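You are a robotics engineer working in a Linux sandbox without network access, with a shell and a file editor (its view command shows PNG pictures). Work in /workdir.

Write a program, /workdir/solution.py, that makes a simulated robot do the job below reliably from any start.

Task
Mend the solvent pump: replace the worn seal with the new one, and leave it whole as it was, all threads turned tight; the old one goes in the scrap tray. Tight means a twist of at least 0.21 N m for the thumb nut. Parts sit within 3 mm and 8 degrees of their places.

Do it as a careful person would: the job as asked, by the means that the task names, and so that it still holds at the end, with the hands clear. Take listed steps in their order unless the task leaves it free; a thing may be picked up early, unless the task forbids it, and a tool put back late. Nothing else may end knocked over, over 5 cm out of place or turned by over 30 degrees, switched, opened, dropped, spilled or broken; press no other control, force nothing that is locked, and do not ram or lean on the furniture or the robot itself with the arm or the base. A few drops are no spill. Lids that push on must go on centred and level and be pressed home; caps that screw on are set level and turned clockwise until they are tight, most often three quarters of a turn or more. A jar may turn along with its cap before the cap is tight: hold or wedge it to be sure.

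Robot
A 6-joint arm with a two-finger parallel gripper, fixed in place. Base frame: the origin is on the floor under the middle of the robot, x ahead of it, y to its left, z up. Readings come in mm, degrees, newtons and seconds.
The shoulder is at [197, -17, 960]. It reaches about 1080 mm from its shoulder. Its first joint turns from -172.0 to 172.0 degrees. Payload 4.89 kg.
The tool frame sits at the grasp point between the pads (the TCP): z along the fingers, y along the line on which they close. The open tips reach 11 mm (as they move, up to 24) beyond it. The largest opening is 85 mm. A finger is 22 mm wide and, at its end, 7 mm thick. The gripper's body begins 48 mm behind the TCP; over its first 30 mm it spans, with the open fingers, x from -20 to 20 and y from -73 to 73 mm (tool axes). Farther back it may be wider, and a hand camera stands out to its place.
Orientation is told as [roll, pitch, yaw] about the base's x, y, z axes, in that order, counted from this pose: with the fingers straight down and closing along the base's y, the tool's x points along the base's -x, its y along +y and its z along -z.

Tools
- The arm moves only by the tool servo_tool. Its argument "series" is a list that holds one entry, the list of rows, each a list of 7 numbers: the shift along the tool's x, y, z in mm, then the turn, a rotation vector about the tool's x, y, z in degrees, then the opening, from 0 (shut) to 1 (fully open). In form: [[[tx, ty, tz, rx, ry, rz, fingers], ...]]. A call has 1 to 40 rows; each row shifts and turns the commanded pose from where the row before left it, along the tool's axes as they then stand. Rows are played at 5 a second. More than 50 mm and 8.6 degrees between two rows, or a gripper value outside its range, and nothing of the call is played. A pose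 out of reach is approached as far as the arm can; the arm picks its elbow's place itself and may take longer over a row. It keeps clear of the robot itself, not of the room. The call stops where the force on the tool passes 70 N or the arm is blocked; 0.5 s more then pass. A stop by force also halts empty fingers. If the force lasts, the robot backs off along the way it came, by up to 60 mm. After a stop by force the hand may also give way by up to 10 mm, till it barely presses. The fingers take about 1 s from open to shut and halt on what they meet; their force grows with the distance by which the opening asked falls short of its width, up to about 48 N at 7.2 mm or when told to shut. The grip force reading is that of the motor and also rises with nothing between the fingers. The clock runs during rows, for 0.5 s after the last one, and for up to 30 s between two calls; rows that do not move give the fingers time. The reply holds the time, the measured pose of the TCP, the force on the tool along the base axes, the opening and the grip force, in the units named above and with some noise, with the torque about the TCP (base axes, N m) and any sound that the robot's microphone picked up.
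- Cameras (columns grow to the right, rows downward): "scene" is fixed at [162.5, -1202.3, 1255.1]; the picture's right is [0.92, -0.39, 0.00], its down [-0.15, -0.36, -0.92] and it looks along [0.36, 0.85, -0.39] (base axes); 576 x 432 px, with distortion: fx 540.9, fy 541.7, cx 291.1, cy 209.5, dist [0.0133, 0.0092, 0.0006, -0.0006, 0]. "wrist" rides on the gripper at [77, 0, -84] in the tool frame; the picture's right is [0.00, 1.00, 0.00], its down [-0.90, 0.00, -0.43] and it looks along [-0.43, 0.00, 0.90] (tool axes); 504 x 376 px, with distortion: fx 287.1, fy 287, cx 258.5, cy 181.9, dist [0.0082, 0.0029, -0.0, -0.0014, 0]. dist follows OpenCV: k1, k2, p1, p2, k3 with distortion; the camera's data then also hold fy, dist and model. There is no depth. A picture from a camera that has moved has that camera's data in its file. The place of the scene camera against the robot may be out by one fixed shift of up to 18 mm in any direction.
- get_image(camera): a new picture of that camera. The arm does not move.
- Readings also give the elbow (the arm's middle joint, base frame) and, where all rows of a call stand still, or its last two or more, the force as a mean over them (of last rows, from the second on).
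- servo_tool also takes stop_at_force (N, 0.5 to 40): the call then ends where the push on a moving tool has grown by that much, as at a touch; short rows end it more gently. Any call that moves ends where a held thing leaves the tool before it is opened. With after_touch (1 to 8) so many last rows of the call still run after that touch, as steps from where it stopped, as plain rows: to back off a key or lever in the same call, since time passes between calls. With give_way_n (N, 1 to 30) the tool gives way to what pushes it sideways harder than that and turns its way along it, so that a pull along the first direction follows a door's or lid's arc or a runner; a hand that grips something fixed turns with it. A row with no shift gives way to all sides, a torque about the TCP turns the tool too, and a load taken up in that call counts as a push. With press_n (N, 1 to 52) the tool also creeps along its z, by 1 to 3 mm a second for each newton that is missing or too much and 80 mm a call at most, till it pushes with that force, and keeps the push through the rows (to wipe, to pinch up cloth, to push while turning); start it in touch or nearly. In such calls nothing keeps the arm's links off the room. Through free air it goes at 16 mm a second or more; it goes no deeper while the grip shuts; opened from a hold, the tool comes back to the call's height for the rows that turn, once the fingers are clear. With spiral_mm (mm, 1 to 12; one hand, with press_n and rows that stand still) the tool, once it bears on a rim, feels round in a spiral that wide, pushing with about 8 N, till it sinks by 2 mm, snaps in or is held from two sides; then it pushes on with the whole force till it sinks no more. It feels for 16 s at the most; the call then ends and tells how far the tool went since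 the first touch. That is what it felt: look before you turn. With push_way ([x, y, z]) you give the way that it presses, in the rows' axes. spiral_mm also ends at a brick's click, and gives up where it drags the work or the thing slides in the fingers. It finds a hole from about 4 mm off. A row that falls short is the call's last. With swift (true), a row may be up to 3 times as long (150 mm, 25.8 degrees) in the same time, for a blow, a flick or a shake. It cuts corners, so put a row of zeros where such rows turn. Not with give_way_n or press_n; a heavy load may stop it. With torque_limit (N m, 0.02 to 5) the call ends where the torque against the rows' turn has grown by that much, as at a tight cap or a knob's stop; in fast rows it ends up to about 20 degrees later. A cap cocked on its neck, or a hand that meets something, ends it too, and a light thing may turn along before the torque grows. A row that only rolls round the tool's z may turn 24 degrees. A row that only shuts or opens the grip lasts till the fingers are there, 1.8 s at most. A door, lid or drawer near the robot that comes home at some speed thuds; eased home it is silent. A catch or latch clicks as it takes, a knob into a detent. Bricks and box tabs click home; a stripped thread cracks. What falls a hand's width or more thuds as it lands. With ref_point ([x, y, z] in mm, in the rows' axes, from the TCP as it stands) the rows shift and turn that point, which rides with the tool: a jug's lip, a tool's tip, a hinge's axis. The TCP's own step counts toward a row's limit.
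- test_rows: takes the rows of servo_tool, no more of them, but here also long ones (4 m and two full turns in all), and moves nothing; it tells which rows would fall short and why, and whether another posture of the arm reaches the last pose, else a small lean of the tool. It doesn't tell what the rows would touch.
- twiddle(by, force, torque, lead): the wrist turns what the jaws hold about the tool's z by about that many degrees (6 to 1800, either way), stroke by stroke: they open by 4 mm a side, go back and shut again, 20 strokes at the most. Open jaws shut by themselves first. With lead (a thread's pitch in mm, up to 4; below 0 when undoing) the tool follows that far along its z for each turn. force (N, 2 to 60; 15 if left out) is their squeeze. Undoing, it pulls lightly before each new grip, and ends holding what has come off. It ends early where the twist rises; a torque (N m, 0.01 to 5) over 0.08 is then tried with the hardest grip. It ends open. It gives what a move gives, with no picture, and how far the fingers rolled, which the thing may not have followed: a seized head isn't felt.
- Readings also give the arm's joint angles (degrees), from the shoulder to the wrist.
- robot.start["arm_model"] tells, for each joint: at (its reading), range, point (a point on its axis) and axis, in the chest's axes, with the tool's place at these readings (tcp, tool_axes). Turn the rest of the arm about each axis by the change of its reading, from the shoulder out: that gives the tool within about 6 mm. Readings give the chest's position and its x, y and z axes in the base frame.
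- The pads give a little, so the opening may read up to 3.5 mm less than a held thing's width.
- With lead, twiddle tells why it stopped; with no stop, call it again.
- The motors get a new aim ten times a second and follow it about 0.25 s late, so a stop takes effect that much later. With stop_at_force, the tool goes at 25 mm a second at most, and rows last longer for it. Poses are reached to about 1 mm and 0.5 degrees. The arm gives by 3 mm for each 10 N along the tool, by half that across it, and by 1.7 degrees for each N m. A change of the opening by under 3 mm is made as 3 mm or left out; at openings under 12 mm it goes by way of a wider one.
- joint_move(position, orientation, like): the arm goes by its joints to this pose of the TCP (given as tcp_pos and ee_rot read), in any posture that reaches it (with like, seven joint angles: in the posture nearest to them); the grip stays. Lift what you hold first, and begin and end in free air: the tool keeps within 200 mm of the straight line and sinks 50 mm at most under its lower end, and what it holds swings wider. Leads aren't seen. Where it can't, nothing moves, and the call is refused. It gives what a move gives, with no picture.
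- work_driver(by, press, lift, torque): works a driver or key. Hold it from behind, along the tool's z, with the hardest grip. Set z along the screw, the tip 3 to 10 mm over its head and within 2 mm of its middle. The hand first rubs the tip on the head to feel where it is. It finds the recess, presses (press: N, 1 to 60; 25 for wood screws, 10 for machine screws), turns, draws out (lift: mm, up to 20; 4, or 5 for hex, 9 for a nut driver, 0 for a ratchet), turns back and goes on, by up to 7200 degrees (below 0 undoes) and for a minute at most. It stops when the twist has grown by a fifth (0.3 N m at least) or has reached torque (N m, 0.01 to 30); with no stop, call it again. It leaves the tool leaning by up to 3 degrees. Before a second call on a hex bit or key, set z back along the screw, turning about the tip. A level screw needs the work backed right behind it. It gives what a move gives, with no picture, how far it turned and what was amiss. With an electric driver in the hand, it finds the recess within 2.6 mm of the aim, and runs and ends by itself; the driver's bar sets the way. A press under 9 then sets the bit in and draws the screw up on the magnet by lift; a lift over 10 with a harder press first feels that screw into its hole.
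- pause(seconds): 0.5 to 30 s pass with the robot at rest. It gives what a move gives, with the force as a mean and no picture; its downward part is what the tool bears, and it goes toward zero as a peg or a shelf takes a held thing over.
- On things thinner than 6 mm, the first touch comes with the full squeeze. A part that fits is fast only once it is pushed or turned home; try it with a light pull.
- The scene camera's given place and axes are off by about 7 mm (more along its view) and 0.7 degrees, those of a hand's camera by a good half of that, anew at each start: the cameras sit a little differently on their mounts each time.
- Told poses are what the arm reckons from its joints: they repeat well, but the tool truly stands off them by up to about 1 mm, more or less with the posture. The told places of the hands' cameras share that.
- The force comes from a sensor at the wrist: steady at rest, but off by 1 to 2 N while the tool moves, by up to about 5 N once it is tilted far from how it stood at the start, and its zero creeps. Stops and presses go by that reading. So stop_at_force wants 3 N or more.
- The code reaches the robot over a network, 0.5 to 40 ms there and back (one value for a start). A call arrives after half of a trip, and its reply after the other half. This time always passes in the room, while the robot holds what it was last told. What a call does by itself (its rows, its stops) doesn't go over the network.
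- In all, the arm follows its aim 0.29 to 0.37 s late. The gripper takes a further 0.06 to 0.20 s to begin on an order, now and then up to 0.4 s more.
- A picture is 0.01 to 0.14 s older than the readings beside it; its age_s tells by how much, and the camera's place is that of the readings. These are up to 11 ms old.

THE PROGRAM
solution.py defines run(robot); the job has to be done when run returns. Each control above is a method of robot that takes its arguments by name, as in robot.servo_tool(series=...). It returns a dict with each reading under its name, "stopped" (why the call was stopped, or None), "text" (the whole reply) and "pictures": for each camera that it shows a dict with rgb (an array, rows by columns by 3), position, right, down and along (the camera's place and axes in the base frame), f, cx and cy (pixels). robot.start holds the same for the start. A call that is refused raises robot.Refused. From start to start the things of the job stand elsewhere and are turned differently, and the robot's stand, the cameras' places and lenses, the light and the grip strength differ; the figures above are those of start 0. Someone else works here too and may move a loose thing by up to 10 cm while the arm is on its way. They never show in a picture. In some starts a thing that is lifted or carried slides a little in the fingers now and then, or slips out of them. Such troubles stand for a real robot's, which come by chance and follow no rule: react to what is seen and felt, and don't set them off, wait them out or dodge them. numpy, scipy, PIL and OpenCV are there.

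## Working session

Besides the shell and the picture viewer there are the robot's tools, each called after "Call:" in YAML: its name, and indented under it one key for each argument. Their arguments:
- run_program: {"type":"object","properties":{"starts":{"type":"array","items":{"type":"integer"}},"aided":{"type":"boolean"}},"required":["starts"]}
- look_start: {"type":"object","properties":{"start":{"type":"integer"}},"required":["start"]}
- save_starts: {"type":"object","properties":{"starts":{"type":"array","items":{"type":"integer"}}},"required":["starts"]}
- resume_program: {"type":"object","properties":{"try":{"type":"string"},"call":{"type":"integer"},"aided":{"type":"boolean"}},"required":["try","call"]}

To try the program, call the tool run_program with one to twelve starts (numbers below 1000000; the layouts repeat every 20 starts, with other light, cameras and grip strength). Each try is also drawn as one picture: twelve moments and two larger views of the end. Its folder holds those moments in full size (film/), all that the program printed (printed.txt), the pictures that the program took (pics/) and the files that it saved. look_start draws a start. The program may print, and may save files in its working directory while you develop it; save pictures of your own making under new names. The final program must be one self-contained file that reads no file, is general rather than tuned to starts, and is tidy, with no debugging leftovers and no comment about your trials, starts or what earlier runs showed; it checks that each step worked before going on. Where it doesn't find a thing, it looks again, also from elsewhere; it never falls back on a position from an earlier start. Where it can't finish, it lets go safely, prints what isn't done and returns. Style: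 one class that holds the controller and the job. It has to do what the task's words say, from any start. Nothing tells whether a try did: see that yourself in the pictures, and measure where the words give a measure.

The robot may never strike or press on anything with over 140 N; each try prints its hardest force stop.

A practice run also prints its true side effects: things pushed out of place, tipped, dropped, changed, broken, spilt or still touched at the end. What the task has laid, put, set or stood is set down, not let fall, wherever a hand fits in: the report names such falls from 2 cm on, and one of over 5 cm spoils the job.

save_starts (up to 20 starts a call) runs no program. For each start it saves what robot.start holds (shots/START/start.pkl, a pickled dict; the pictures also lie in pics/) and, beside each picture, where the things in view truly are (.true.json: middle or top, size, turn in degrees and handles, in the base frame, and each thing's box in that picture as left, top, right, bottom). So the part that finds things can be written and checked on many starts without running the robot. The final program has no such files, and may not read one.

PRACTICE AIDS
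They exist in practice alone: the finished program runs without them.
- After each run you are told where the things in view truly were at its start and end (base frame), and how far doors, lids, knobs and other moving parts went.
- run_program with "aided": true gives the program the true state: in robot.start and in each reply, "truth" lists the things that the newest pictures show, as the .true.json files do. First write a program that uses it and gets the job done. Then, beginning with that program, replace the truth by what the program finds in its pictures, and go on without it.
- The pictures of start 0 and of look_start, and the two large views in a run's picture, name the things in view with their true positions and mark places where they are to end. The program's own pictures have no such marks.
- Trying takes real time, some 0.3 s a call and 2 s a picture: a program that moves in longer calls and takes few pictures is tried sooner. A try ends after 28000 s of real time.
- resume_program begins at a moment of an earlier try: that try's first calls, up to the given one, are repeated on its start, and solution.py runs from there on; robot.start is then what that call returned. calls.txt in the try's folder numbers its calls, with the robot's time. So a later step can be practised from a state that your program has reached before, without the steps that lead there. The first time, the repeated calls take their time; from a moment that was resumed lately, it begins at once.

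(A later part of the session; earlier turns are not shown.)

```bash
cd /workdir; sed -n 1,420p dev/src.py
```

```text
"""Mends the solvent pump: the thumb nuts, clamp bar and head come off, the worn seal goes in the scrap tray,
the new seal goes on the plunger, and the pump is put together and tightened again.

Units are mm, degrees, N and N m. The pump's frame has its origin on the bench under the plunger, its first axis
towards the motor and its second along the clamp bar. A part's place is the middle of its underside.
"""
from itertools import product
from types import SimpleNamespace

import cv2
import numpy as np
from scipy.ndimage import distance_transform_edt, map_coordinates
from scipy.optimize import least_squares
from scipy.spatial import KDTree
from scipy.spatial.transform import Rotation

# The arm
FINGERS_DOWN = np.diag([-1.0, 1.0, -1.0])
FULL_OPENING = 85.0
JAW_PLAY = 14.0             # how much wider than a part the jaws open for it
FINGER_REACH = 23.5         # from the TCP to the tips of fingers that hold a part
FINGER_WIDTH = 22.0
ARM_OFFSET = 133.0          # from the first joint's axis sideways to the arm's plane
ARM_LENGTH = 795.0          # from the shoulder to the forearm's end, the elbow still a little bent
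WRIST_OFFSET = 100.0
WRIST_LENGTH = 242.0
STROKE = 332.0              # one turn of the wrist, from near one end of its range to near the other
LEANS = (0, -15, 15, -30, 35, -45)      # of the hand; a positive one lowers the camera's side

# The pump
USUAL_BENCH_HEIGHT = 740.0
STUD_SPAN = 47.0
STUD_TOP = 132.0
PITCH = 1.0
THREAD_LENGTH = 6.0
TIGHT = 0.35
# Feet, base, plate, motor, plunger and studs as blocks: middle and half size along the first two axes, and the top
PUMP_BLOCKS = [(0, 0, 11, 94, 2), (0, 0, 45, 75, 45), (0, 0, 28, 62, 60), (80, 0, 35, 27, 57), (0, 0, 5, 5, 86),
               (0, -STUD_SPAN, 4, 4, STUD_TOP), (0, STUD_SPAN, 4, 4, STUD_TOP)]

# The job
TRAVEL_HEIGHT = 195.0       # of the TCP, where the empty hand passes over everything but the leaflet
CARRY_MARGIN = 12.0
CARRY_LIFT = 30.0
WAYS_ROUND_STUDS = [(), [(62, 0)], [(62, -50)], [(62, 50)], [(0, -110)], [(0, 110)]]
SURVEY_HEIGHT = 340.0
LEAFLET_DEPTH = 170.0       # from this far behind the pump on, the leaflet may stand
LEAFLET_HEIGHT = 290.0
ATTEMPTS = 6
MAP_CELL = 4.0
MAP_CORNER = np.array([-260.0, -560.0])
MAP_SIZE = (190, 280)


class Mishap(Exception):
    """A step went wrong in a way that another attempt may put right."""


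# ---------------------------------------------------------------- geometry

def unit(vectors):
    return vectors / np.linalg.norm(vectors, axis=-1, keepdims=True)


def wrap(angle):
    return (angle + 180.0) % 360.0 - 180.0


def ramp(values, zero, one):
    return np.clip((values - zero) / (one - zero), 0.0, 1.0)


def up(height):
    return np.array([0.0, 0.0, height])


def turned(vector):
    return Rotation.from_rotvec(vector, degrees=True).as_matrix()


def turn_of(matrix):
    return Rotation.from_matrix(matrix).as_rotvec(degrees=True)


def heading_of(frame):
    return np.degrees(np.arctan2(-frame[0, 1], frame[1, 1]))


def hand_frame(yaw, lean=0.0):
    """The fingers close along its second axis, and its third runs back along them."""
    return turned(up(yaw)) @ turned((0, -lean, 0))


def tilt_of(frame):
    return np.degrees(np.arccos(np.clip(frame[2, 2], -1, 1)))


def circle(radius, count, height=0.0):
    angles = np.linspace(0, 2 * np.pi, count, endpoint=False)
    return np.c_[radius * np.cos(angles), radius * np.sin(angles), np.full(count, height)]


def lattice(firsts, seconds, height):
    return np.array([(first, second, height) for first in firsts for second in seconds], float)


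def hand_outline(opening):
    """The points of the hand that come nearest to its surroundings, from the TCP and in the hand's frame."""
    half = opening / 2
    sections = [(11, half + 7, -FINGER_REACH), (8, half + 10, -15), (8, half + 10, 0), (13, half + 22, 17),
                (13, half + 29, 23), (20, 10, 48), (20, 30, 48), (13, 70, 60)]
    return np.vstack([lattice((-x, 0, x), (-y, y), z) for x, y, z in sections] +
                     [circle(45, 8, 80), lattice((-100, -77, -55), (-25, 0, 25), 68)])


# ---------------------------------------------------------------- what the things look like

def edge_points(points, along, face, other_face):
    """Points on edges, each with the edge's direction and the normals of the two faces that meet there."""
    return np.stack(np.broadcast_arrays(points, along, face, other_face), 1).astype(float)


def rim(radius, height, facing=1, flat=False, at=(0, 0, 0)):
    """The edge round a face that looks up or down; a flat one, such as a hole's, shows only with that face."""
    outward = circle(1, int(12 + 2 * radius))
    return edge_points(at + up(height) + radius * outward, np.cross(up(1), outward),
                       up(facing), up(facing) if flat else outward)


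def flanks(radius, low, high):
    """Lines along a cylinder, of which the two on its outline show."""
    outward = circle(1, 24)
    return np.vstack([edge_points(up(height) + radius * outward, up(1), outward @ turned(up(7.5)), outward @ turned(up(-7.5)))
                      for height in np.linspace(low, high, int(high - low) // 3 + 3)[1:-1]])


def box(halves, middle, corner=2.0):
    axes = np.eye(3)
    return np.vstack([edge_points(middle + (axes[b] * one + axes[c] * other) * halves +
                                  np.outer(np.linspace(-1, 1, int(halves[a]) // 4 + 6), axes[a] * (halves[a] - corner)),
                                  axes[a], axes[b] * one, axes[c] * other)
                      for a, b, c in ((0, 1, 2), (1, 2, 0), (2, 0, 1)) for one in (-1, 1) for other in (-1, 1)])


def loose_part(body, details, **facts):
    """The body is those edges that make the outline, the details are the others. Among the facts:

    probes: points that show a colour when it stands on the bench; core: the share of its radius that shows its own
    colour; tilts: those at which it can rest; sided: whether it matters which way up it is; middle, hold: the heights
    of its middle and of the TCP over its underside; squeeze: how far beyond its width the jaws are told to close;
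    entry, seat: the heights at which it begins to go on the pump and sits there; seated_match: the share of its
    edges that then shows at least."""
    usual = dict(half_length=0.0, headings=[0.0], core=1.0, tilts=(0, 90), sided=True, seated_match=0.5)
    return {**usual, **facts, "body": np.vstack(body), "edges": np.vstack(body + details)}


def round_part(radius, height, colour, body, details, **facts):
    probes = [(colour, circle(radius - 1.5, 12, height)), ("bench", circle(radius + 6, 16, height))]
    return loose_part(body, details, radius=radius, height=height, colour=colour, probes=probes, **facts)


def seal_part(colour, spring_radii):
    return round_part(12, 12, colour, [rim(12, 12), rim(11.9, 0, -1), flanks(12, 0, 12)],
                      [rim(5.3, 0, -1, flat=True)] + [rim(radius, 12, flat=True) for radius in (5.3, *spring_radii)],
                      sided=bool(spring_radii), middle=6, hold=26, squeeze=5, entry=90, seat=60, seated_match=0.36)


WORN_SEAL = seal_part("warm", ())
NEW_SEAL = seal_part("green", (7.3, 9.9))
NUT = round_part(14, 15, "warm", [rim(13.7, 15), rim(13.7, 5.3, -1), flanks(13.7, 5, 15)],
                 [rim(3, 15, flat=True), rim(3, 0, -1, flat=True), rim(6, 0, -1, flat=True)],
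                 middle=10, hold=27, squeeze=6, entry=STUD_TOP, seat=112, seated_match=0.55)
HEAD = round_part(22, 40, "not bench",
                  [rim(21.2, 40), rim(22, 0.7, -1), flanks(22, 0, 40), rim(4.8, 62), flanks(5.5, 46, 58)],
                  [rim(13, 0, -1, flat=True)],
                  core=0.72, tilts=(0, 90, 127), middle=20, hold=40, squeeze=8, entry=90, seat=60)
BAR = loose_part([box(np.array([62, 14, 6]), up(6))],
                 [rim(radius, 6 + 6 * facing, facing, True, (along, 0, 0)) for facing in (-1, 1)
                  for radius, along in ((7.5, 0), (3.6, -STUD_SPAN), (3.6, STUD_SPAN))],
                 radius=14, half_length=48.0, height=12, colour="navy", headings=range(0, 180, 4),
                 probes=[("navy", lattice((-25, 25, -56, -36, -14, 14, 36, 56), (-9, 9), 12)),
                         ("bench", np.vstack([lattice((-50, -20, 20, 50), (-22, 22), 12),
                                              lattice((-69, 69), (-7, 7), 12)]))],
                 sided=False, middle=6, hold=26, squeeze=8, entry=STUD_TOP, seat=100)
TRAY_BOX = box(np.array([60, 45, 12.5]), up(12.5), 10)
TRAY = dict(radius=45, half_length=15.0, height=25, headings=range(0, 180, 6),
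            probes=[("red", lattice((0, -52, -26, 26, 52), (0, -37, 37), 20)),
                    ("bench", np.vstack([lattice((-40, 0, 40), (-57, 57), 20), lattice((-72, 72), (-25, 0, 25), 20)]))],
            edges=TRAY_BOX[TRAY_BOX[:, 0, 2] == 25])
PUMP_PROBES = [("brass", lattice((0, -7, 7), (STUD_SPAN, STUD_SPAN - 7, STUD_SPAN + 7), 121)),
               ("brass", lattice((0, -7, 7), (-STUD_SPAN, -STUD_SPAN - 7, -STUD_SPAN + 7), 121)),
               ("navy", lattice((-10, 10), (-26, -16, 16, 26), 108)),
               ("pale", lattice((-38, 38), (-65, 65), 38)),
               ("bench", np.vstack([lattice((-85,), (-100, -50, 0, 50, 100), 0), lattice((-40, 40), (-130, 130), 0)]))]
PUMP_EDGES = np.vstack([rim(13.75, 127, at=(0, side * STUD_SPAN, 0)) for side in (-1, 1)] + [rim(4.8, 122)] +
                       [edge_points(lattice((-14, 14), (-30, -24, -18, -12, 12, 18, 24, 30), 112), (0, 1, 0), up(1), up(1))])


# How a part is free to shift and turn
LYING = (8, 8, 0.1, 0.1, 0.1, 6)
PROPPED = (4, 4, 4, 6, 6, 6)
HELD = (8, 0.3, 4, 0.1, 6, 0.1)
SEATED = (0.5, 0.5, 4, 1, 1, 1)


# ---------------------------------------------------------------- pictures

def colours(rgb):
    """For each colour that matters, how surely each pixel shows it, from 0 to 1."""
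    red, green, blue = np.moveaxis(rgb, -1, 0)
    total = red + green + blue + 15
    blueness, redness = (blue - red) / total, (red - green) / total
    greenness = ramp((green - np.maximum(red, blue)) / total, 0.02, 0.08)
    bench = ramp(blueness, -0.01, 0.04) * ramp(blueness, 0.3, 0.22) * (1 - greenness)
    return {"brass": ramp((green - blue) / total, 0.12, 0.2) * ramp(redness, -0.02, 0.02) * ramp(redness, 0.34, 0.26),
            "warm": ramp(blueness, -0.04, -0.12) * ramp((green - blue) / total, 0.02, 0.06) * (1 - greenness),
            "navy": ramp(blueness, 0.2, 0.3),
            "green": cv2.dilate(greenness, np.ones((3, 3), np.uint8)),
            "red": ramp((red - np.maximum(green, blue)) / total, 0.2, 0.3) * ramp(abs(green - blue) / total, 0.12, 0.07),
            "pale": ramp(total, 150, 300) * ramp(blueness, -0.2, -0.12) * ramp(blueness, 0.06, 0.02),
            "bench": bench,
            "not bench": 1 - bench}


def make_view(picture):
    rgb = cv2.GaussianBlur(picture["rgb"].astype(np.float32), (0, 0), 0.8)
    axes = Rotation.from_matrix(np.array([picture["right"], picture["down"], picture["along"]], float).T).as_matrix()
    lens = np.array([[picture["f"], 0, picture["cx"]], [0, picture.get("fy", picture["f"]), picture["cy"]], [0, 0, 1.0]])
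    return SimpleNamespace(rgb=rgb, colours=colours(rgb), eye=np.array(picture["position"], float), axes=axes,
                           lens=lens, dist=np.array(picture.get("dist", np.zeros(5)), float))


def remounted(view, mount):
    """The view with its camera shifted and turned, in the camera's own axes, by the six numbers of the mount."""
    return SimpleNamespace(**{**vars(view), "eye": view.eye + view.axes @ mount[:3], "axes": view.axes @ turned(mount[3:])})


def project(view, points):
    local = (points - view.eye) @ view.axes
    x, y = np.moveaxis(np.clip(local[..., :2] / np.maximum(local[..., 2:], 1e-3), -2, 2), -1, 0)
    k1, k2, p1, p2, k3 = view.dist
    r2 = x * x + y * y
    radial = 1 + r2 * (k1 + r2 * (k2 + r2 * k3))
    bent = np.stack([x * radial + 2 * p1 * x * y + p2 * (r2 + 2 * x * x),
                     y * radial + 2 * p2 * x * y + p1 * (r2 + 2 * y * y)], -1)
    return bent * np.diag(view.lens)[:2] + view.lens[:2, 2]


def on_level(view, pixels, height):
    """Where the rays through the pixels meet a level plane."""
    flat = cv2.undistortPoints(pixels.reshape(-1, 1, 2).astype(float), view.lens, view.dist).reshape(-1, 2)
    rays = np.c_[flat, np.ones(len(flat))] @ view.axes.T
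    return view.eye + rays * ((height - view.eye[2]) / np.minimum(rays[:, 2:], -1e-3))


def sample(image, pixels, outside=0.0):
    if image.ndim == 3:
        return np.stack([sample(image[..., channel], pixels, outside) for channel in range(image.shape[2])], -1)
    return map_coordinates(image, [pixels[..., 1], pixels[..., 0]], order=1, cval=outside)


def candidates(view, probes, headings, around, reach, apart):
    """Up to four (score, place, heading), level with a point and near it, at which the probes show their colours."""
    colour, anchor = probes[0][0], probes[0][1][0]
    pixels = np.argwhere(view.colours[colour] > 0.5)[:, ::-1]
    seeds = on_level(view, pixels, around[2] + anchor[2]) if len(pixels) else np.empty((0, 3))
    seeds = seeds[np.linalg.norm((seeds - around)[:, :2], axis=1) < reach + np.linalg.norm(anchor[:2])]
    seeds = np.unique(np.c_[np.round(seeds[:, :2] / 2) * 2, seeds[:, 2].round(3)], axis=0)
    seeds = seeds[::1 + len(seeds) * len(headings) // 100000]
    table = []
    for heading in headings:
        frame = turned(up(heading))
        places = seeds - frame @ anchor
        shares = [sample(view.colours[name], project(view, places[:, None] + points @ frame.T)).mean(1)
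                  for name, points in probes]
        table.append(np.c_[np.prod(0.1 + 0.9 * np.array(shares), axis=0), places, np.full(len(places), heading)])
    table, found = np.vstack(table), []
    table = table[np.linalg.norm(table[:, 1:4] - around, axis=1) < reach]
    while len(table) and len(found) < 4:
        best = table[table[:, 0].argmax()]
        near = np.linalg.norm(table[:, 1:4] - best[1:4], axis=1) < apart
        turns = wrap(2 * (table[:, 4] - best[4])) / 2
        alike = near & (table[:, 0] >= 0.97 * best[0]) & (abs(turns) < 15)
        found.append((best[0], table[alike, 1:4].mean(0), best[4] + turns[alike].mean()))
        table = table[~near]
    return found


def drawn(view, edges, place, frame):
    """The view, the pixels on which a thing's edges fall in it, and the direction across the edge at each."""
    points = place + edges[:, 0] @ frame.T
    pixels = project(view, points)
    along = unit(project(view, points + 0.2 * edges[:, 1] @ frame.T) - pixels + 1e-9)
    return view, pixels, np.c_[-along[:, 1], along[:, 0]]


def step_across(view, pixels, across):
    """How much the colour changes across each pixel, and how much that is for the brightness there."""
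    one, other = sample(view.rgb, pixels + 0.8 * across, np.nan), sample(view.rgb, pixels - 0.8 * across, np.nan)
    change = np.linalg.norm(one - other, axis=-1)
    return np.nan_to_num(change), np.nan_to_num(change / (np.linalg.norm(one + other, axis=-1) / 2 + 60))


def best_shift(view, pixels, across, reach):
    steps = np.arange(-reach, reach + 1.0)
    shifts = np.stack(np.meshgrid(steps, steps), -1).reshape(-1, 2)
    contrast = step_across(view, pixels + shifts[:, None], across)[1]
    return shifts[np.sqrt(np.minimum(contrast, 0.25)).mean(1).argmax()]


def nearest_edges(view, pixels, across, reach):
    """For each pixel, the clearest edge near it in the picture, and how clear that is."""
    steps = np.arange(-reach, reach + 0.01, 0.125)
    change, contrast = step_across(view, pixels[:, None] + steps[:, None] * across[:, None], across[:, None])
    peaks = np.zeros_like(change)
    peaks[:, 1:-1] = contrast[:, 1:-1] * (change[:, 1:-1] >= np.maximum(change[:, 2:], change[:, :-2]))
    best = (np.sqrt(peaks) * np.exp(-(steps / reach) ** 2)).argmax(1)
    return pixels + steps[best, None] * across, ramp(peaks[np.arange(len(best)), best], 0.025, 0.1)


def fit_edges(draw, start, slack, search):
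    """Adjusts the numbers that draw takes, each by about its slack, until the drawn edges lie on those pictured.

    Gives the share of the edges that then match, and the numbers."""
    values = np.array(start, float)
    for reach, search, tolerance in ((2.0, search, 8.0), (3.0, 0, 0.6), (2.5, 0, 0.6), (2.0, 0, 0.6), (1.5, 0, 0.6)):
        sights = draw(values)
        found = [nearest_edges(view, pixels + best_shift(view, pixels, across, search), across, reach)
                 for view, pixels, across in sights]
        goals, clarity = (np.concatenate(column) for column in zip(*found))
        across = np.vstack([sight[2] for sight in sights])

        def misses(trial):
            return ((np.vstack([sight[1] for sight in draw(trial)]) - goals) * across).sum(1)

        for _ in range(3):
            weights = np.sqrt(clarity / (1 + (misses(values) / tolerance) ** 2))
            values = least_squares(lambda trial: np.r_[weights * misses(trial), 2 * (trial - start) / slack],
                                   values, method="lm", max_nfev=3 * (len(values) + 1)).x
    return np.mean(clarity * (abs(misses(values)) < 1.0)), values


def showing(edges, eye):
    """Those of a thing's edges that show to an eye at this point of the thing's own frame."""
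    along, one, other = np.einsum("nk,njk->jn", unit(eye - edges[:, 0]), edges[:, 1:])
    rounded = abs((edges[:, 2] * edges[:, 3]).sum(1) - 0.9) < 0.09
    return edges[np.where(rounded, one * other < 0, np.maximum(one, other) > 0.22) & (abs(along) < 0.75)]


def fit_part(views, part, place, frame, slack, search=0, axes=np.eye(3)):
    """Refines a part's place and frame; the slack is for shifts along the given axes and for turns about them."""
    edges = [showing(part.edges, (view.eye - place) @ frame) for view in views]

    def pose(values):
        return place + axes @ values[:3], turned(axes @ values[3:]) @ frame

    def draw(values):
        return [drawn(view, shown, *pose(values)) for view, shown in zip(views, edges)]

    match, values = fit_edges(draw, np.zeros(6), np.array(slack), search)
    return SimpleNamespace(match=match, edges=sum(map(len, edges)), place=pose(values)[0], frame=pose(values)[1])


def outline_of(part, pose):
    """The points on a part's edges, where it has the place and frame of a pose."""
    return pose.place + part.edges[:, 0] @ pose.frame.T


def box_gaps(thing, points):
    """How far points lie beside the upright box round a thing, and how far above it."""
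    frame = hand_frame(np.degrees(np.arctan2(thing.frame[1, 0], thing.frame[0, 0])))
    outline, points = outline_of(thing, thing) @ frame, points @ frame
    beyond = np.maximum(points - outline.max(0), outline.min(0) - points)
    return np.maximum(beyond[..., 0], beyond[..., 1]), points[..., 2] - outline[:, 2].max()


def middle_of(part, pose):
    return pose.place + pose.frame @ up(part.middle)


def likeness(views, part, middles, frames):
    """How well the part's outline, in each of many poses, divides its colour from the surroundings."""
    body = part.body[::2]
    points, outward = body[:, 0] - up(part.middle), body[:, 2] + body[:, 3]
    inner, outer = (middles[:, None] + shell @ frames.transpose(0, 2, 1)
                    for shell in (points * (part.core, part.core, 1) - 0.8 * outward, points + 1.8 * outward))
    score = 1.0
    for view in views:
        eyes = np.einsum("nk,nkj->nj", view.eye - middles, frames)
        outline = (eyes @ body[:, 2].T) * (eyes @ body[:, 3].T) < 0
        inside, outside = (sample(view.colours[part.colour], project(view, shell)) for shell in (inner, outer))
        score = score * (0.1 + np.average(inside * (1 - outside), 1, outline + 1e-6))
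    return score ** (1 / len(views))


def likely_middles(views, part, points):
    """Up to three of the points, well apart, at which the views agree on a patch of the part's colour and size."""
    score, found = 0.0, []
    for view in views:
        size = part.radius * view.lens[0, 0] / (view.eye[2] - points[:, 2].min())
        near, far = (cv2.GaussianBlur(view.colours[part.colour], (0, 0), share * size) for share in (0.5, 1.4))
        score = score + sample(near - far, project(view, points)) / len(views)
    while len(found) < 3 and score.max() > 0.12:
        found.append(points[score.argmax()])
        score[np.linalg.norm(points - found[-1], axis=1) < 2 * part.radius + part.half_length] = 0.0
    return found


def likely_pose(views, part, middle, frame, resting):
    """Breeds poses from one, level with it if the part is resting; gives the likeness, middle and frame of the best."""
    chance = np.random.default_rng(0)
    middles, frames = middle[None], frame[None]
    spread = np.array([part.radius + part.half_length, part.radius, part.radius]) / 3
    for count, shift, tilt, turn in [(1000, 1, 0, 180)] + [(160, *0.85 ** n * np.r_[1, 5, 12]) for n in range(14)]:
        parents = chance.integers(len(middles), size=count)
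        shifts, tilts, turns = chance.normal(size=(3, count, 3))
        tried = turned(turns * up(turn)) @ frames[parents] @ turned(tilts * tilt * (not resting))
        shifts = np.einsum("njk,nk->nj", tried, shifts * shift * spread) * (1, 1, not resting)
        middles, frames = np.vstack([middles, middles[parents] + shifts]), np.vstack([frames, tried])
        score = likeness(views, part, middles, frames)
```

```bash
cd /workdir; sed -n 420,820p dev/src.py
```

```text
        score = likeness(views, part, middles, frames)
        best = np.argsort(-score)[:20]
        middles, frames = middles[best], frames[best]
    return score.max(), middles[0], frames[0]


def fit_tumbled(views, part, near, level):
    """Fits for a part near a point: at each of its tilts, either way round, resting on a level or propped up."""
    def on_level_at(middle, frame):
        return np.r_[middle[:2], level - ((part.edges[:, 0] - up(part.middle)) @ frame[2]).min()]

    fits = []
    for tilt, resting in product(part.tilts, (True, False)):
        frame = turned((tilt, 0, 0))
        score, middle, found = likely_pose(views, part, on_level_at(near, frame) if resting else near, frame, resting)
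        for flip in (0, 180)[:1 + part.sided] if score > 0.55 else ():
            frame = found @ turned((flip, 0, 0))
            place = (on_level_at(middle, frame) if resting else middle) - frame @ up(part.middle)
            for slack in (PROPPED, LYING)[:1 + resting]:
                fits.append(fit_part(views, part, place, frame, slack, 3))
                fits[-1].resting, fits[-1].likeness = slack == LYING, score
    return [fit for fit in fits if outline_of(part, fit)[:, 2].min() > level - 2.5]


def fit_cocked(views, part, seat):
    """Fits for a part that has caught on the pump over its seat, where its colour may not tell it from the pump."""
    leans = [np.zeros(3), *circle(20, 6)]
    fits = [fit_part(views, part, seat + up(lift), turned(lean), PROPPED, 6) for lift, lean in product((10, 24), leans)]
    for fit in fits:
        fit.resting, fit.likeness = False, 0.5
    return fits


def merit(part, fit):
    """How good a fit for a tumbled part is; of two alike, one that rests, or points as expected, is likelier."""
    return (fit.match + 0.3 * fit.likeness + 0.08 * fit.resting + 0.2 * np.log(fit.edges)
            + 0.02 * fit.frame[:, 2] @ part.frame[:, 2])


# ---------------------------------------------------------------- the controller and the job

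class PumpMender:
    def __init__(self, robot):
        self.robot = robot
        self.now = robot.start
        self.pivot = np.add(robot.start["chest position"], robot.start["arm_model"]["point"][0])
        self.aim, self.aim_axes, self.lean = self.position(), self.axes(), 0.0
        self.opening = robot.start["finger_gap"]
        self.held = None
        self.failed_grasps = []
        self.mount = np.zeros(6)
        self.origin = up(USUAL_BENCH_HEIGHT)
        self.heading = 0.0
        self.bare = np.zeros(MAP_SIZE, bool)
        self.nuts = [self.make_part("right thumb nut", NUT, side=-1), self.make_part("left thumb nut", NUT, side=1)]
        self.bar = self.make_part("clamp bar", BAR)
        self.head = self.make_part("pump head", HEAD)
        self.worn_seal = self.make_part("worn seal", WORN_SEAL)
        self.new_seal = self.make_part("new seal", NEW_SEAL, on_pump=False)
        self.tray = self.make_part("scrap tray", TRAY, on_pump=False)
        self.parts = [*self.nuts, self.bar, self.head, self.worn_seal, self.new_seal]

    @staticmethod
    def make_part(name, kind, side=0, on_pump=True):
        """A tumbled part is one that may not stand upright on the bench."""
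        return SimpleNamespace(name=name, side=side, on_pump=on_pump, tumbled=False, place=None, frame=np.eye(3),
                               **kind)

    # ------------------------------------------------------------ the arm's reach

    def polar(self, point):
        """The bearing and distance of a point from the first joint's axis."""
        x, y = (point - self.pivot)[:2]
        return np.degrees(np.arctan2(y, x)), np.hypot(x, y)

    def arm_bearing(self, point):
        """The bearing of the arm when its wrist is over a point."""
        bearing, distance = self.polar(point)
        return bearing - np.degrees(np.arcsin(min(1.0, ARM_OFFSET / distance)))

    def wrist_angle(self, point, yaw):
        """The last joint's angle for a yaw of the hand over a point, and so also the yaw for such an angle."""
        return wrap(self.arm_bearing(point) - yaw)

    def overreach(self, point):
        """By how much a point lies beyond what the arm reaches with the fingers straight down."""
        level = np.sqrt(ARM_LENGTH ** 2 - (point[2] + WRIST_LENGTH - self.pivot[2]) ** 2) + WRIST_OFFSET
        return self.polar(point)[1] - np.hypot(level, ARM_OFFSET)

    def suits_arm(self, point, yaw, lean):
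        """Whether the arm can take a pose, with its wrist clear of the pump and of the leaflet."""
        if abs(self.wrist_angle(point, yaw)) > 165 - abs(lean):
            return False
        if not lean:
            return True
        back = hand_frame(yaw, lean)[:, 2]
        outer = point + WRIST_LENGTH * back
        side = hand_frame(self.arm_bearing(outer))[:, 1]
        inner = outer - WRIST_OFFSET * unit(np.cross(side, back))
        joints = np.array([(point + outer) / 2, outer, inner, inner - ARM_OFFSET * side])
        return (280 < self.polar(joints[-1])[1] < ARM_LENGTH - 60 and self.pump_clearance(joints).min() > 70
                and self.local(joints)[:, 0].max() < LEAFLET_DEPTH)

    # ------------------------------------------------------------ moving

    def position(self):
        return np.array(self.now["tcp_pos"], float)

    def axes(self):
        return Rotation.from_euler("xyz", self.now["ee_rot"], degrees=True).as_matrix() @ FINGERS_DOWN

    def row(self, shift=(0, 0, 0), turn=(0, 0, 0)):
        return [*map(float, shift), *map(float, turn), min(1.0, self.opening / FULL_OPENING)]

    def roll_rows(self, angle, pitch=0.0):
        """Rows that roll the hand clockwise, seen from above, following a thread of this pitch."""
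        count = int(abs(angle) // 23.5) + 1
        return [self.row(up(pitch * angle / 360 / count), up(angle / count))] * count

    def servo(self, rows, **options):
        """Plays rows and keeps track of the commanded pose and of the held part; tells whether it was stopped."""
        self.now = self.robot.servo_tool(series=[rows], **options)
        stopped = self.now["stopped"] or ""
        for row in rows:
            self.aim, self.aim_axes = self.aim + self.aim_axes @ row[:3], self.aim_axes @ turned(row[3:6])
        give = 0.0 if stopped or "press_n" in options else 0.6 + np.abs(self.now["force"]) * (0.15, 0.15, 0.3)
        self.aim = self.position() + np.clip(self.aim - self.position(), -give, give)
        if stopped or np.linalg.norm(turn_of(self.aim_axes.T @ self.axes())) > 0.8:
            self.aim_axes = self.axes()
        if self.held and ("left the tool" in stopped or self.now["finger_gap"] < self.held.gap - 3):
            part, self.held = self.held.part, None
            part.on_pump, part.tumbled, part.place = False, True, self.above(self.position(), 0)
            raise Mishap(f"the {part.name} slipped out of the fingers")
        return bool(stopped)

    def path(self, point, yaw, step, corners=()):
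        """Poses on the way to a point, along which the hand turns to a yaw and takes on its lean."""
        start, start_axes = self.aim, self.aim_axes
        yaw = heading_of(start_axes) if yaw is None else yaw
        spin = wrap(yaw - heading_of(start_axes))
        wrist = self.now["joint angles"][-1] + wrap(self.polar(point)[0] - self.polar(start)[0]) - spin
        if abs(wrist) > 172:
            spin += 360 * round((wrist - self.wrist_angle(point, yaw)) / 360)
        tilt = turn_of(start_axes.T @ turned(up(-spin)) @ hand_frame(yaw, self.lean) @ FINGERS_DOWN)
        line = np.array([start, *corners, point])
        lengths = np.r_[0, np.linalg.norm(np.diff(line, axis=0), axis=1).cumsum()]
        count = int(max(lengths[-1] / step, (abs(spin) + np.linalg.norm(tilt)) / 8)) + 1
        return [(np.array([np.interp(share * lengths[-1], lengths, axis) for axis in line.T]),
                 turned(up(share * spin)) @ start_axes @ turned(share * tilt))
                for share in np.linspace(0, 1, count + 1)[1:]]

    def follow(self, poses, **options):
        """Goes through poses; tells whether something stopped the hand."""
        rows = [self.row((there - here) @ axes, turn_of(axes.T @ next_axes))
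                for (here, axes), (there, next_axes) in zip([(self.aim, self.aim_axes)] + poses, poses)] + [self.row()]
        return any(self.servo(rows[first:first + 40], **options) for first in range(0, len(rows), 40))

    def move(self, point, yaw=None, step=40.0, **options):
        return self.follow(self.path(point, yaw, step), **options)

    def go(self, point, yaw=None, step=40.0, poses=None, **options):
        """Moves through what should be free air, straight or by given poses, and makes sure that the hand got there."""
        for _ in range(3):
            if self.follow(poses or self.path(point, yaw, step), **options):
                raise Mishap("the hand met something on its way")
            if np.linalg.norm(self.position() - point) < 2.5:
                return
            poses = None
        raise Mishap("the hand fell short of its aim")

    def above(self, point, height=TRAVEL_HEIGHT):
        return np.array([point[0], point[1], self.origin[2] + height])

    def rise(self):
        if self.aim[2] < self.origin[2] + TRAVEL_HEIGHT - 3:
            self.go(self.within_reach(self.above(self.aim)))

    def draw_off(self):
        """Lifts the held part gently if it is over the pump, and lets go of it if it sticks."""
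        part = self.held.part
        clear = self.above(self.aim, part.entry + part.hold + 6)
        if self.pump_clearance(self.above(self.aim, 0)) < 0 and self.aim[2] < clear[2] - 3:
            if self.move(clear, step=4, stop_at_force=20):
                part.tumbled = True
                self.release()
                raise Mishap(f"the {part.name} sticks on the pump")

    def low_path(self, point, yaw, corners):
        """Poses from over the hand to over a point, at which the held part and the hand just clear everything."""
        held, level = self.held, self.local(self.aim)[2]
        shape = np.vstack([held.place + held.part.edges[::5, 0] * (share, share, 1) @ held.frame.T
                           for share in (0, 0.5, 1)] + [hand_outline(held.gap)])
        poses = [(self.aim, self.aim_axes)]
        poses += self.path(self.above(point, level), yaw, 16, [self.at(u, v, level) for u, v in corners])
        clouds = np.array([self.above(place, 0) + shape @ FINGERS_DOWN @ axes.T for place, axes in poses])
        needed = np.maximum(self.safe_height(clouds, CARRY_MARGIN, held.part),
                            CARRY_LIFT + self.origin[2] - clouds[..., 2].min(1))
        apart = abs(np.subtract.outer(range(len(poses)), range(len(poses))))
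        heights = (needed - 25 * np.maximum(apart - 1, 0)).max(1)
        return [(self.above(place, height), axes) for (place, axes), height in zip(poses, heights)]

    def carry(self, point, yaw):
        """Takes the held part across to a point by the lowest of a few ways, so that it has not far to fall."""
        poses = min((self.low_path(point, yaw, corners) for corners in WAYS_ROUND_STUDS),
                    key=lambda poses: sum(self.local(place)[2] ** 2 for place, _ in poses))
        self.draw_off()
        lift = [(place, self.aim_axes) for place, _ in self.path(poses[0][0], None, 20)]
        self.go(poses[-1][0], yaw, poses=lift + poses[1:])

    def travel(self, point, yaw, height=TRAVEL_HEIGHT, lean=0.0):
        """Goes upright to over a point and leans there: an empty hand high out of the way, a held part low."""
        cross = self.carry if self.held else self.go
        if not self.held:
            self.rise()
        if self.lean:
            self.lean = 0.0
            cross(self.within_reach(self.aim), None)
        point = self.above(point, height)
        cross(self.within_reach(point), yaw)
        if lean:
            self.lean = lean
            cross(point, yaw)

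    def within_reach(self, point):
        return point - hand_frame(self.polar(point)[0]) @ (max(0.0, self.overreach(point)), 0, 0)

    def set_jaws(self, opening):
        self.opening = opening
        self.servo([self.row()])

    def check_grip(self, part, width):
        if abs(self.now["finger_gap"] - width + 0.5) > 2.5:
            raise Mishap(f"the fingers did not close on the {part.name}")

    def grip(self, part, width):
        """Closes the jaws on a part, which centres it between them, and notes its pose in the hand's frame."""
        self.set_jaws(width - part.squeeze)
        self.check_grip(part, width)
        hand = self.axes() @ FINGERS_DOWN
        self.held = SimpleNamespace(part=part, gap=self.now["finger_gap"],
                                    place=(part.place - self.position()) @ hand, frame=hand.T @ part.frame)
        across = outline_of(part, self.held)[:, 1]
        self.held.place[1] -= (across.min() + across.max()) / 2
        part.on_pump = False

    def release(self):
        held, self.held = self.held, None
        self.set_jaws(held.gap + JAW_PLAY)

    # ------------------------------------------------------------ the pump's frame and the room round it

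    def frame(self):
        return hand_frame(self.heading)

    def at(self, u, v, height=0.0):
        """A point of the pump's frame in the robot's."""
        return self.origin + self.frame() @ (u, v, height)

    def local(self, points):
        return (points - self.origin) @ self.frame()

    def seat_of(self, part):
        return self.at(0, part.side * STUD_SPAN, part.seat)

    def yaw_on_pump(self, part):
        """The hand's yaw for a part on the pump: except at the nuts, the fingers close across the clamp bar."""
        across = min((self.heading - 90, self.heading + 90), key=lambda yaw: abs(self.wrist_angle(self.origin, yaw)))
        return self.heading if part.side else across

    def note_seated(self, part):
        part.place, part.frame = self.seat_of(part), hand_frame(self.yaw_on_pump(part))
        part.on_pump, part.tumbled = True, False

    def blocks(self):
        return PUMP_BLOCKS + [(0, part.side * STUD_SPAN, part.radius, part.radius + part.half_length,
                               part.seat + part.edges[:, 0, 2].max()) for part in self.parts if part.on_pump]

    def pump_clearance(self, points):
        u, v, height = np.moveaxis(self.local(points), -1, 0)
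        return np.min([np.max([abs(u - at_u) - half_u, abs(v - at_v) - half_v, height - top], axis=0)
                       for at_u, at_v, half_u, half_v, top in self.blocks()], axis=0)

    def map_cells(self):
        cells = np.moveaxis(np.indices(MAP_SIZE), 0, -1) * MAP_CELL + MAP_CORNER
        return self.origin + cells @ self.frame()[:, :2].T

    def update_map(self, view):
        shown = np.zeros(view.rgb.shape[:2], np.float32)
        shown[2:int(view.lens[1, 2] + 0.07 * view.lens[1, 1]), 2:-2] = 1    # the fingers hide what lies lower down
        for u, v, half_u, half_v, top in self.blocks():
            corners = np.vstack([lattice((u - half_u - 4, u + half_u + 4), (v - half_v - 4, v + half_v + 4), height)
                                 for height in (0, top)])
            outline = project(view, self.origin + corners @ self.frame().T)
            cv2.fillConvexPoly(shown, cv2.convexHull(outline.astype(np.int32)), 0)
        cells = self.map_cells()
        pixels = project(view, cells)
        seen = sample(shown, pixels) > 0.9
        self.bare[seen] = sample(cv2.medianBlur(view.colours["bench"], 5), pixels)[seen] > 0.4

    def others(self, part):
        """Points on the edges of all known things but this part."""
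        return np.vstack([outline_of(thing, thing) for thing in (*self.parts, self.tray) if thing is not part])

    def clearance(self, points, *ignored):
        """How far points are from the pump, the things of the job and all else on the bench, taken as a steep heap."""
        cells = self.map_cells()
        bare = self.bare | (self.pump_clearance(cells) < 20)
        for thing in (self.tray, *ignored):
            bare |= box_gaps(thing, cells)[0] < 0.6 * thing.height + 10
        distance = MAP_CELL * (distance_transform_edt(bare) - distance_transform_edt(~bare))
        local = self.local(points)
        heap = sample(distance, (local[..., 1::-1] - MAP_CORNER[::-1]) / MAP_CELL, -100.0) + 0.4 * local[..., 2]
        beside_wall, over_wall = box_gaps(self.tray, points)
        parts = [np.maximum(*box_gaps(part, points)) for part in self.parts
                 if not part.on_pump and not any(part is thing for thing in ignored)]
        return np.min([heap, self.pump_clearance(points), np.maximum(abs(beside_wall) - 2, over_wall), *parts], axis=0)

    def safe_height(self, clouds, margin, *ignored):
        """How far clouds of points must be raised to clear everything by a margin, up to the travelling height."""
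        heights = np.arange(0, TRAVEL_HEIGHT, 5)
        room = self.clearance(clouds[..., None, :] + np.outer(heights, up(1)), *ignored).min(-2)
        return np.where(room < margin, heights + 5, 0).max(-1)

    # ------------------------------------------------------------ looking

    def picture(self, camera="wrist"):
        return make_view(self.robot.get_image(camera=camera)["pictures"][camera])

    def look(self):
        """A view from the hand's camera; with an empty hand it also brings the map of the bare bench up to date."""
        view = remounted(self.picture(), self.mount)
        if not self.held:
            self.update_map(view)
        return view

    def look_from(self, point, yaw, height=TRAVEL_HEIGHT):
        """A view from over a point, or from as near to that as the arm gets."""
        self.rise()
        self.opening = FULL_OPENING
        hand = self.above(point, 0) + hand_outline(FULL_OPENING) @ hand_frame(yaw).T
        if self.local(hand)[:, 0].max() > LEAFLET_DEPTH + 70:
            height = max(height, LEAFLET_HEIGHT)
        self.travel(point, yaw, max(height, TRAVEL_HEIGHT))
        if height < TRAVEL_HEIGHT:
            self.go(self.above(self.aim, max(height, self.safe_height(hand, 20))))
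        return self.look()

    def lookouts(self):
        """Points and yaws from which the whole bench round the pump is seen."""
        return [(self.at(u, v), self.heading + turn) for u, v, turn in
                ((0, 0, 0), (130, 160, 0), (110, -160, 0), (60, 260, 90), (40, -260, -90), (30, 0, 90), (30, 0, -90))]

    def sight(self, thing, view, around, reach):
        """Looks in a view for a thing that stands on the bench; notes its pose and tells whether it is there."""
        found = []
        for score, place, heading in candidates(view, thing.probes, thing.headings, self.above(around, 0), reach, 15):
            if score > 0.3 and self.pump_clearance(place) > 5:
                fit = fit_part([view], thing, place, hand_frame(heading), LYING, 5)
                if fit.match > 0.4:
                    found.append((score * fit.match - np.linalg.norm((place - around)[:2]) / 1000, fit))
        if not found:
            return False
        fit = max(found, key=lambda item: item[0])[1]
        thing.place = fit.place
        if thing.half_length:
            thing.frame = hand_frame(heading_of(fit.frame) + 180 * (fit.frame[:, 0] @ thing.frame[:, 0] < 0))
        return True

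    def find(self, thing):
        """Looks for a standing thing where it was last seen, and then all over the bench."""
        if thing.place is not None:
            for height, turn in ((TRAVEL_HEIGHT, 0), (TRAVEL_HEIGHT + 70, -90)):
                if self.sight(thing, self.look_from(thing.place, self.heading + turn, height), thing.place, 130):
                    return
        for point, yaw in self.lookouts():
            if self.sight(thing, self.look_from(point, yaw, SURVEY_HEIGHT), self.origin, 520):
                return
        thing.tumbled = thing.place is not None
        raise Mishap(f"the {thing.name} is nowhere to be seen")

    def best_fit(self, part, around, reach, height, least_match):
        """Looks at a point from three sides; gives the best pose for a tumbled part within reach of it, if any."""
        yaws = [self.wrist_angle(around, wrist) for wrist in np.copysign(115, self.now["joint angles"][-1]) * np.r_[1, 0, -1]]
        views = [self.look_from(around - height / 4 * hand_frame(yaw)[:, 0], yaw, height) for yaw in yaws]
        steps = np.arange(-reach, reach + 1, 5)
        points = self.above(around, 0) + np.vstack([lattice(steps, steps, level) for level in range(6, 150, 5)])
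        gap, others = self.pump_clearance(points), KDTree(self.others(part))
        points = points[(gap > 3) & ((gap < 30) | (self.local(points)[:, 2] < 40))]
        points = points[others.query(points, distance_upper_bound=12)[0] > 11]
        fits = [fit for middle in likely_middles(views, part, points)
                for fit in fit_tumbled(views, part, middle, self.origin[2])]
        if part is self.head and np.linalg.norm((around - self.origin)[:2]) < reach:
            fits += fit_cocked(views, part, self.seat_of(part))
        fits = [fit for fit in fits if fit.match > least_match and others.query(middle_of(part, fit))[0] > 8]
        return max(fits, key=lambda fit: merit(part, fit), default=None)

    def examine(self, part):
        """Finds where and how a tumbled part has come to rest."""
        self.robot.pause(seconds=2)
        for around in [part.place] + [point for point, _ in self.lookouts()[:5]]:
            rough = self.best_fit(part, around, 220, TRAVEL_HEIGHT + 70, 0.42)
```

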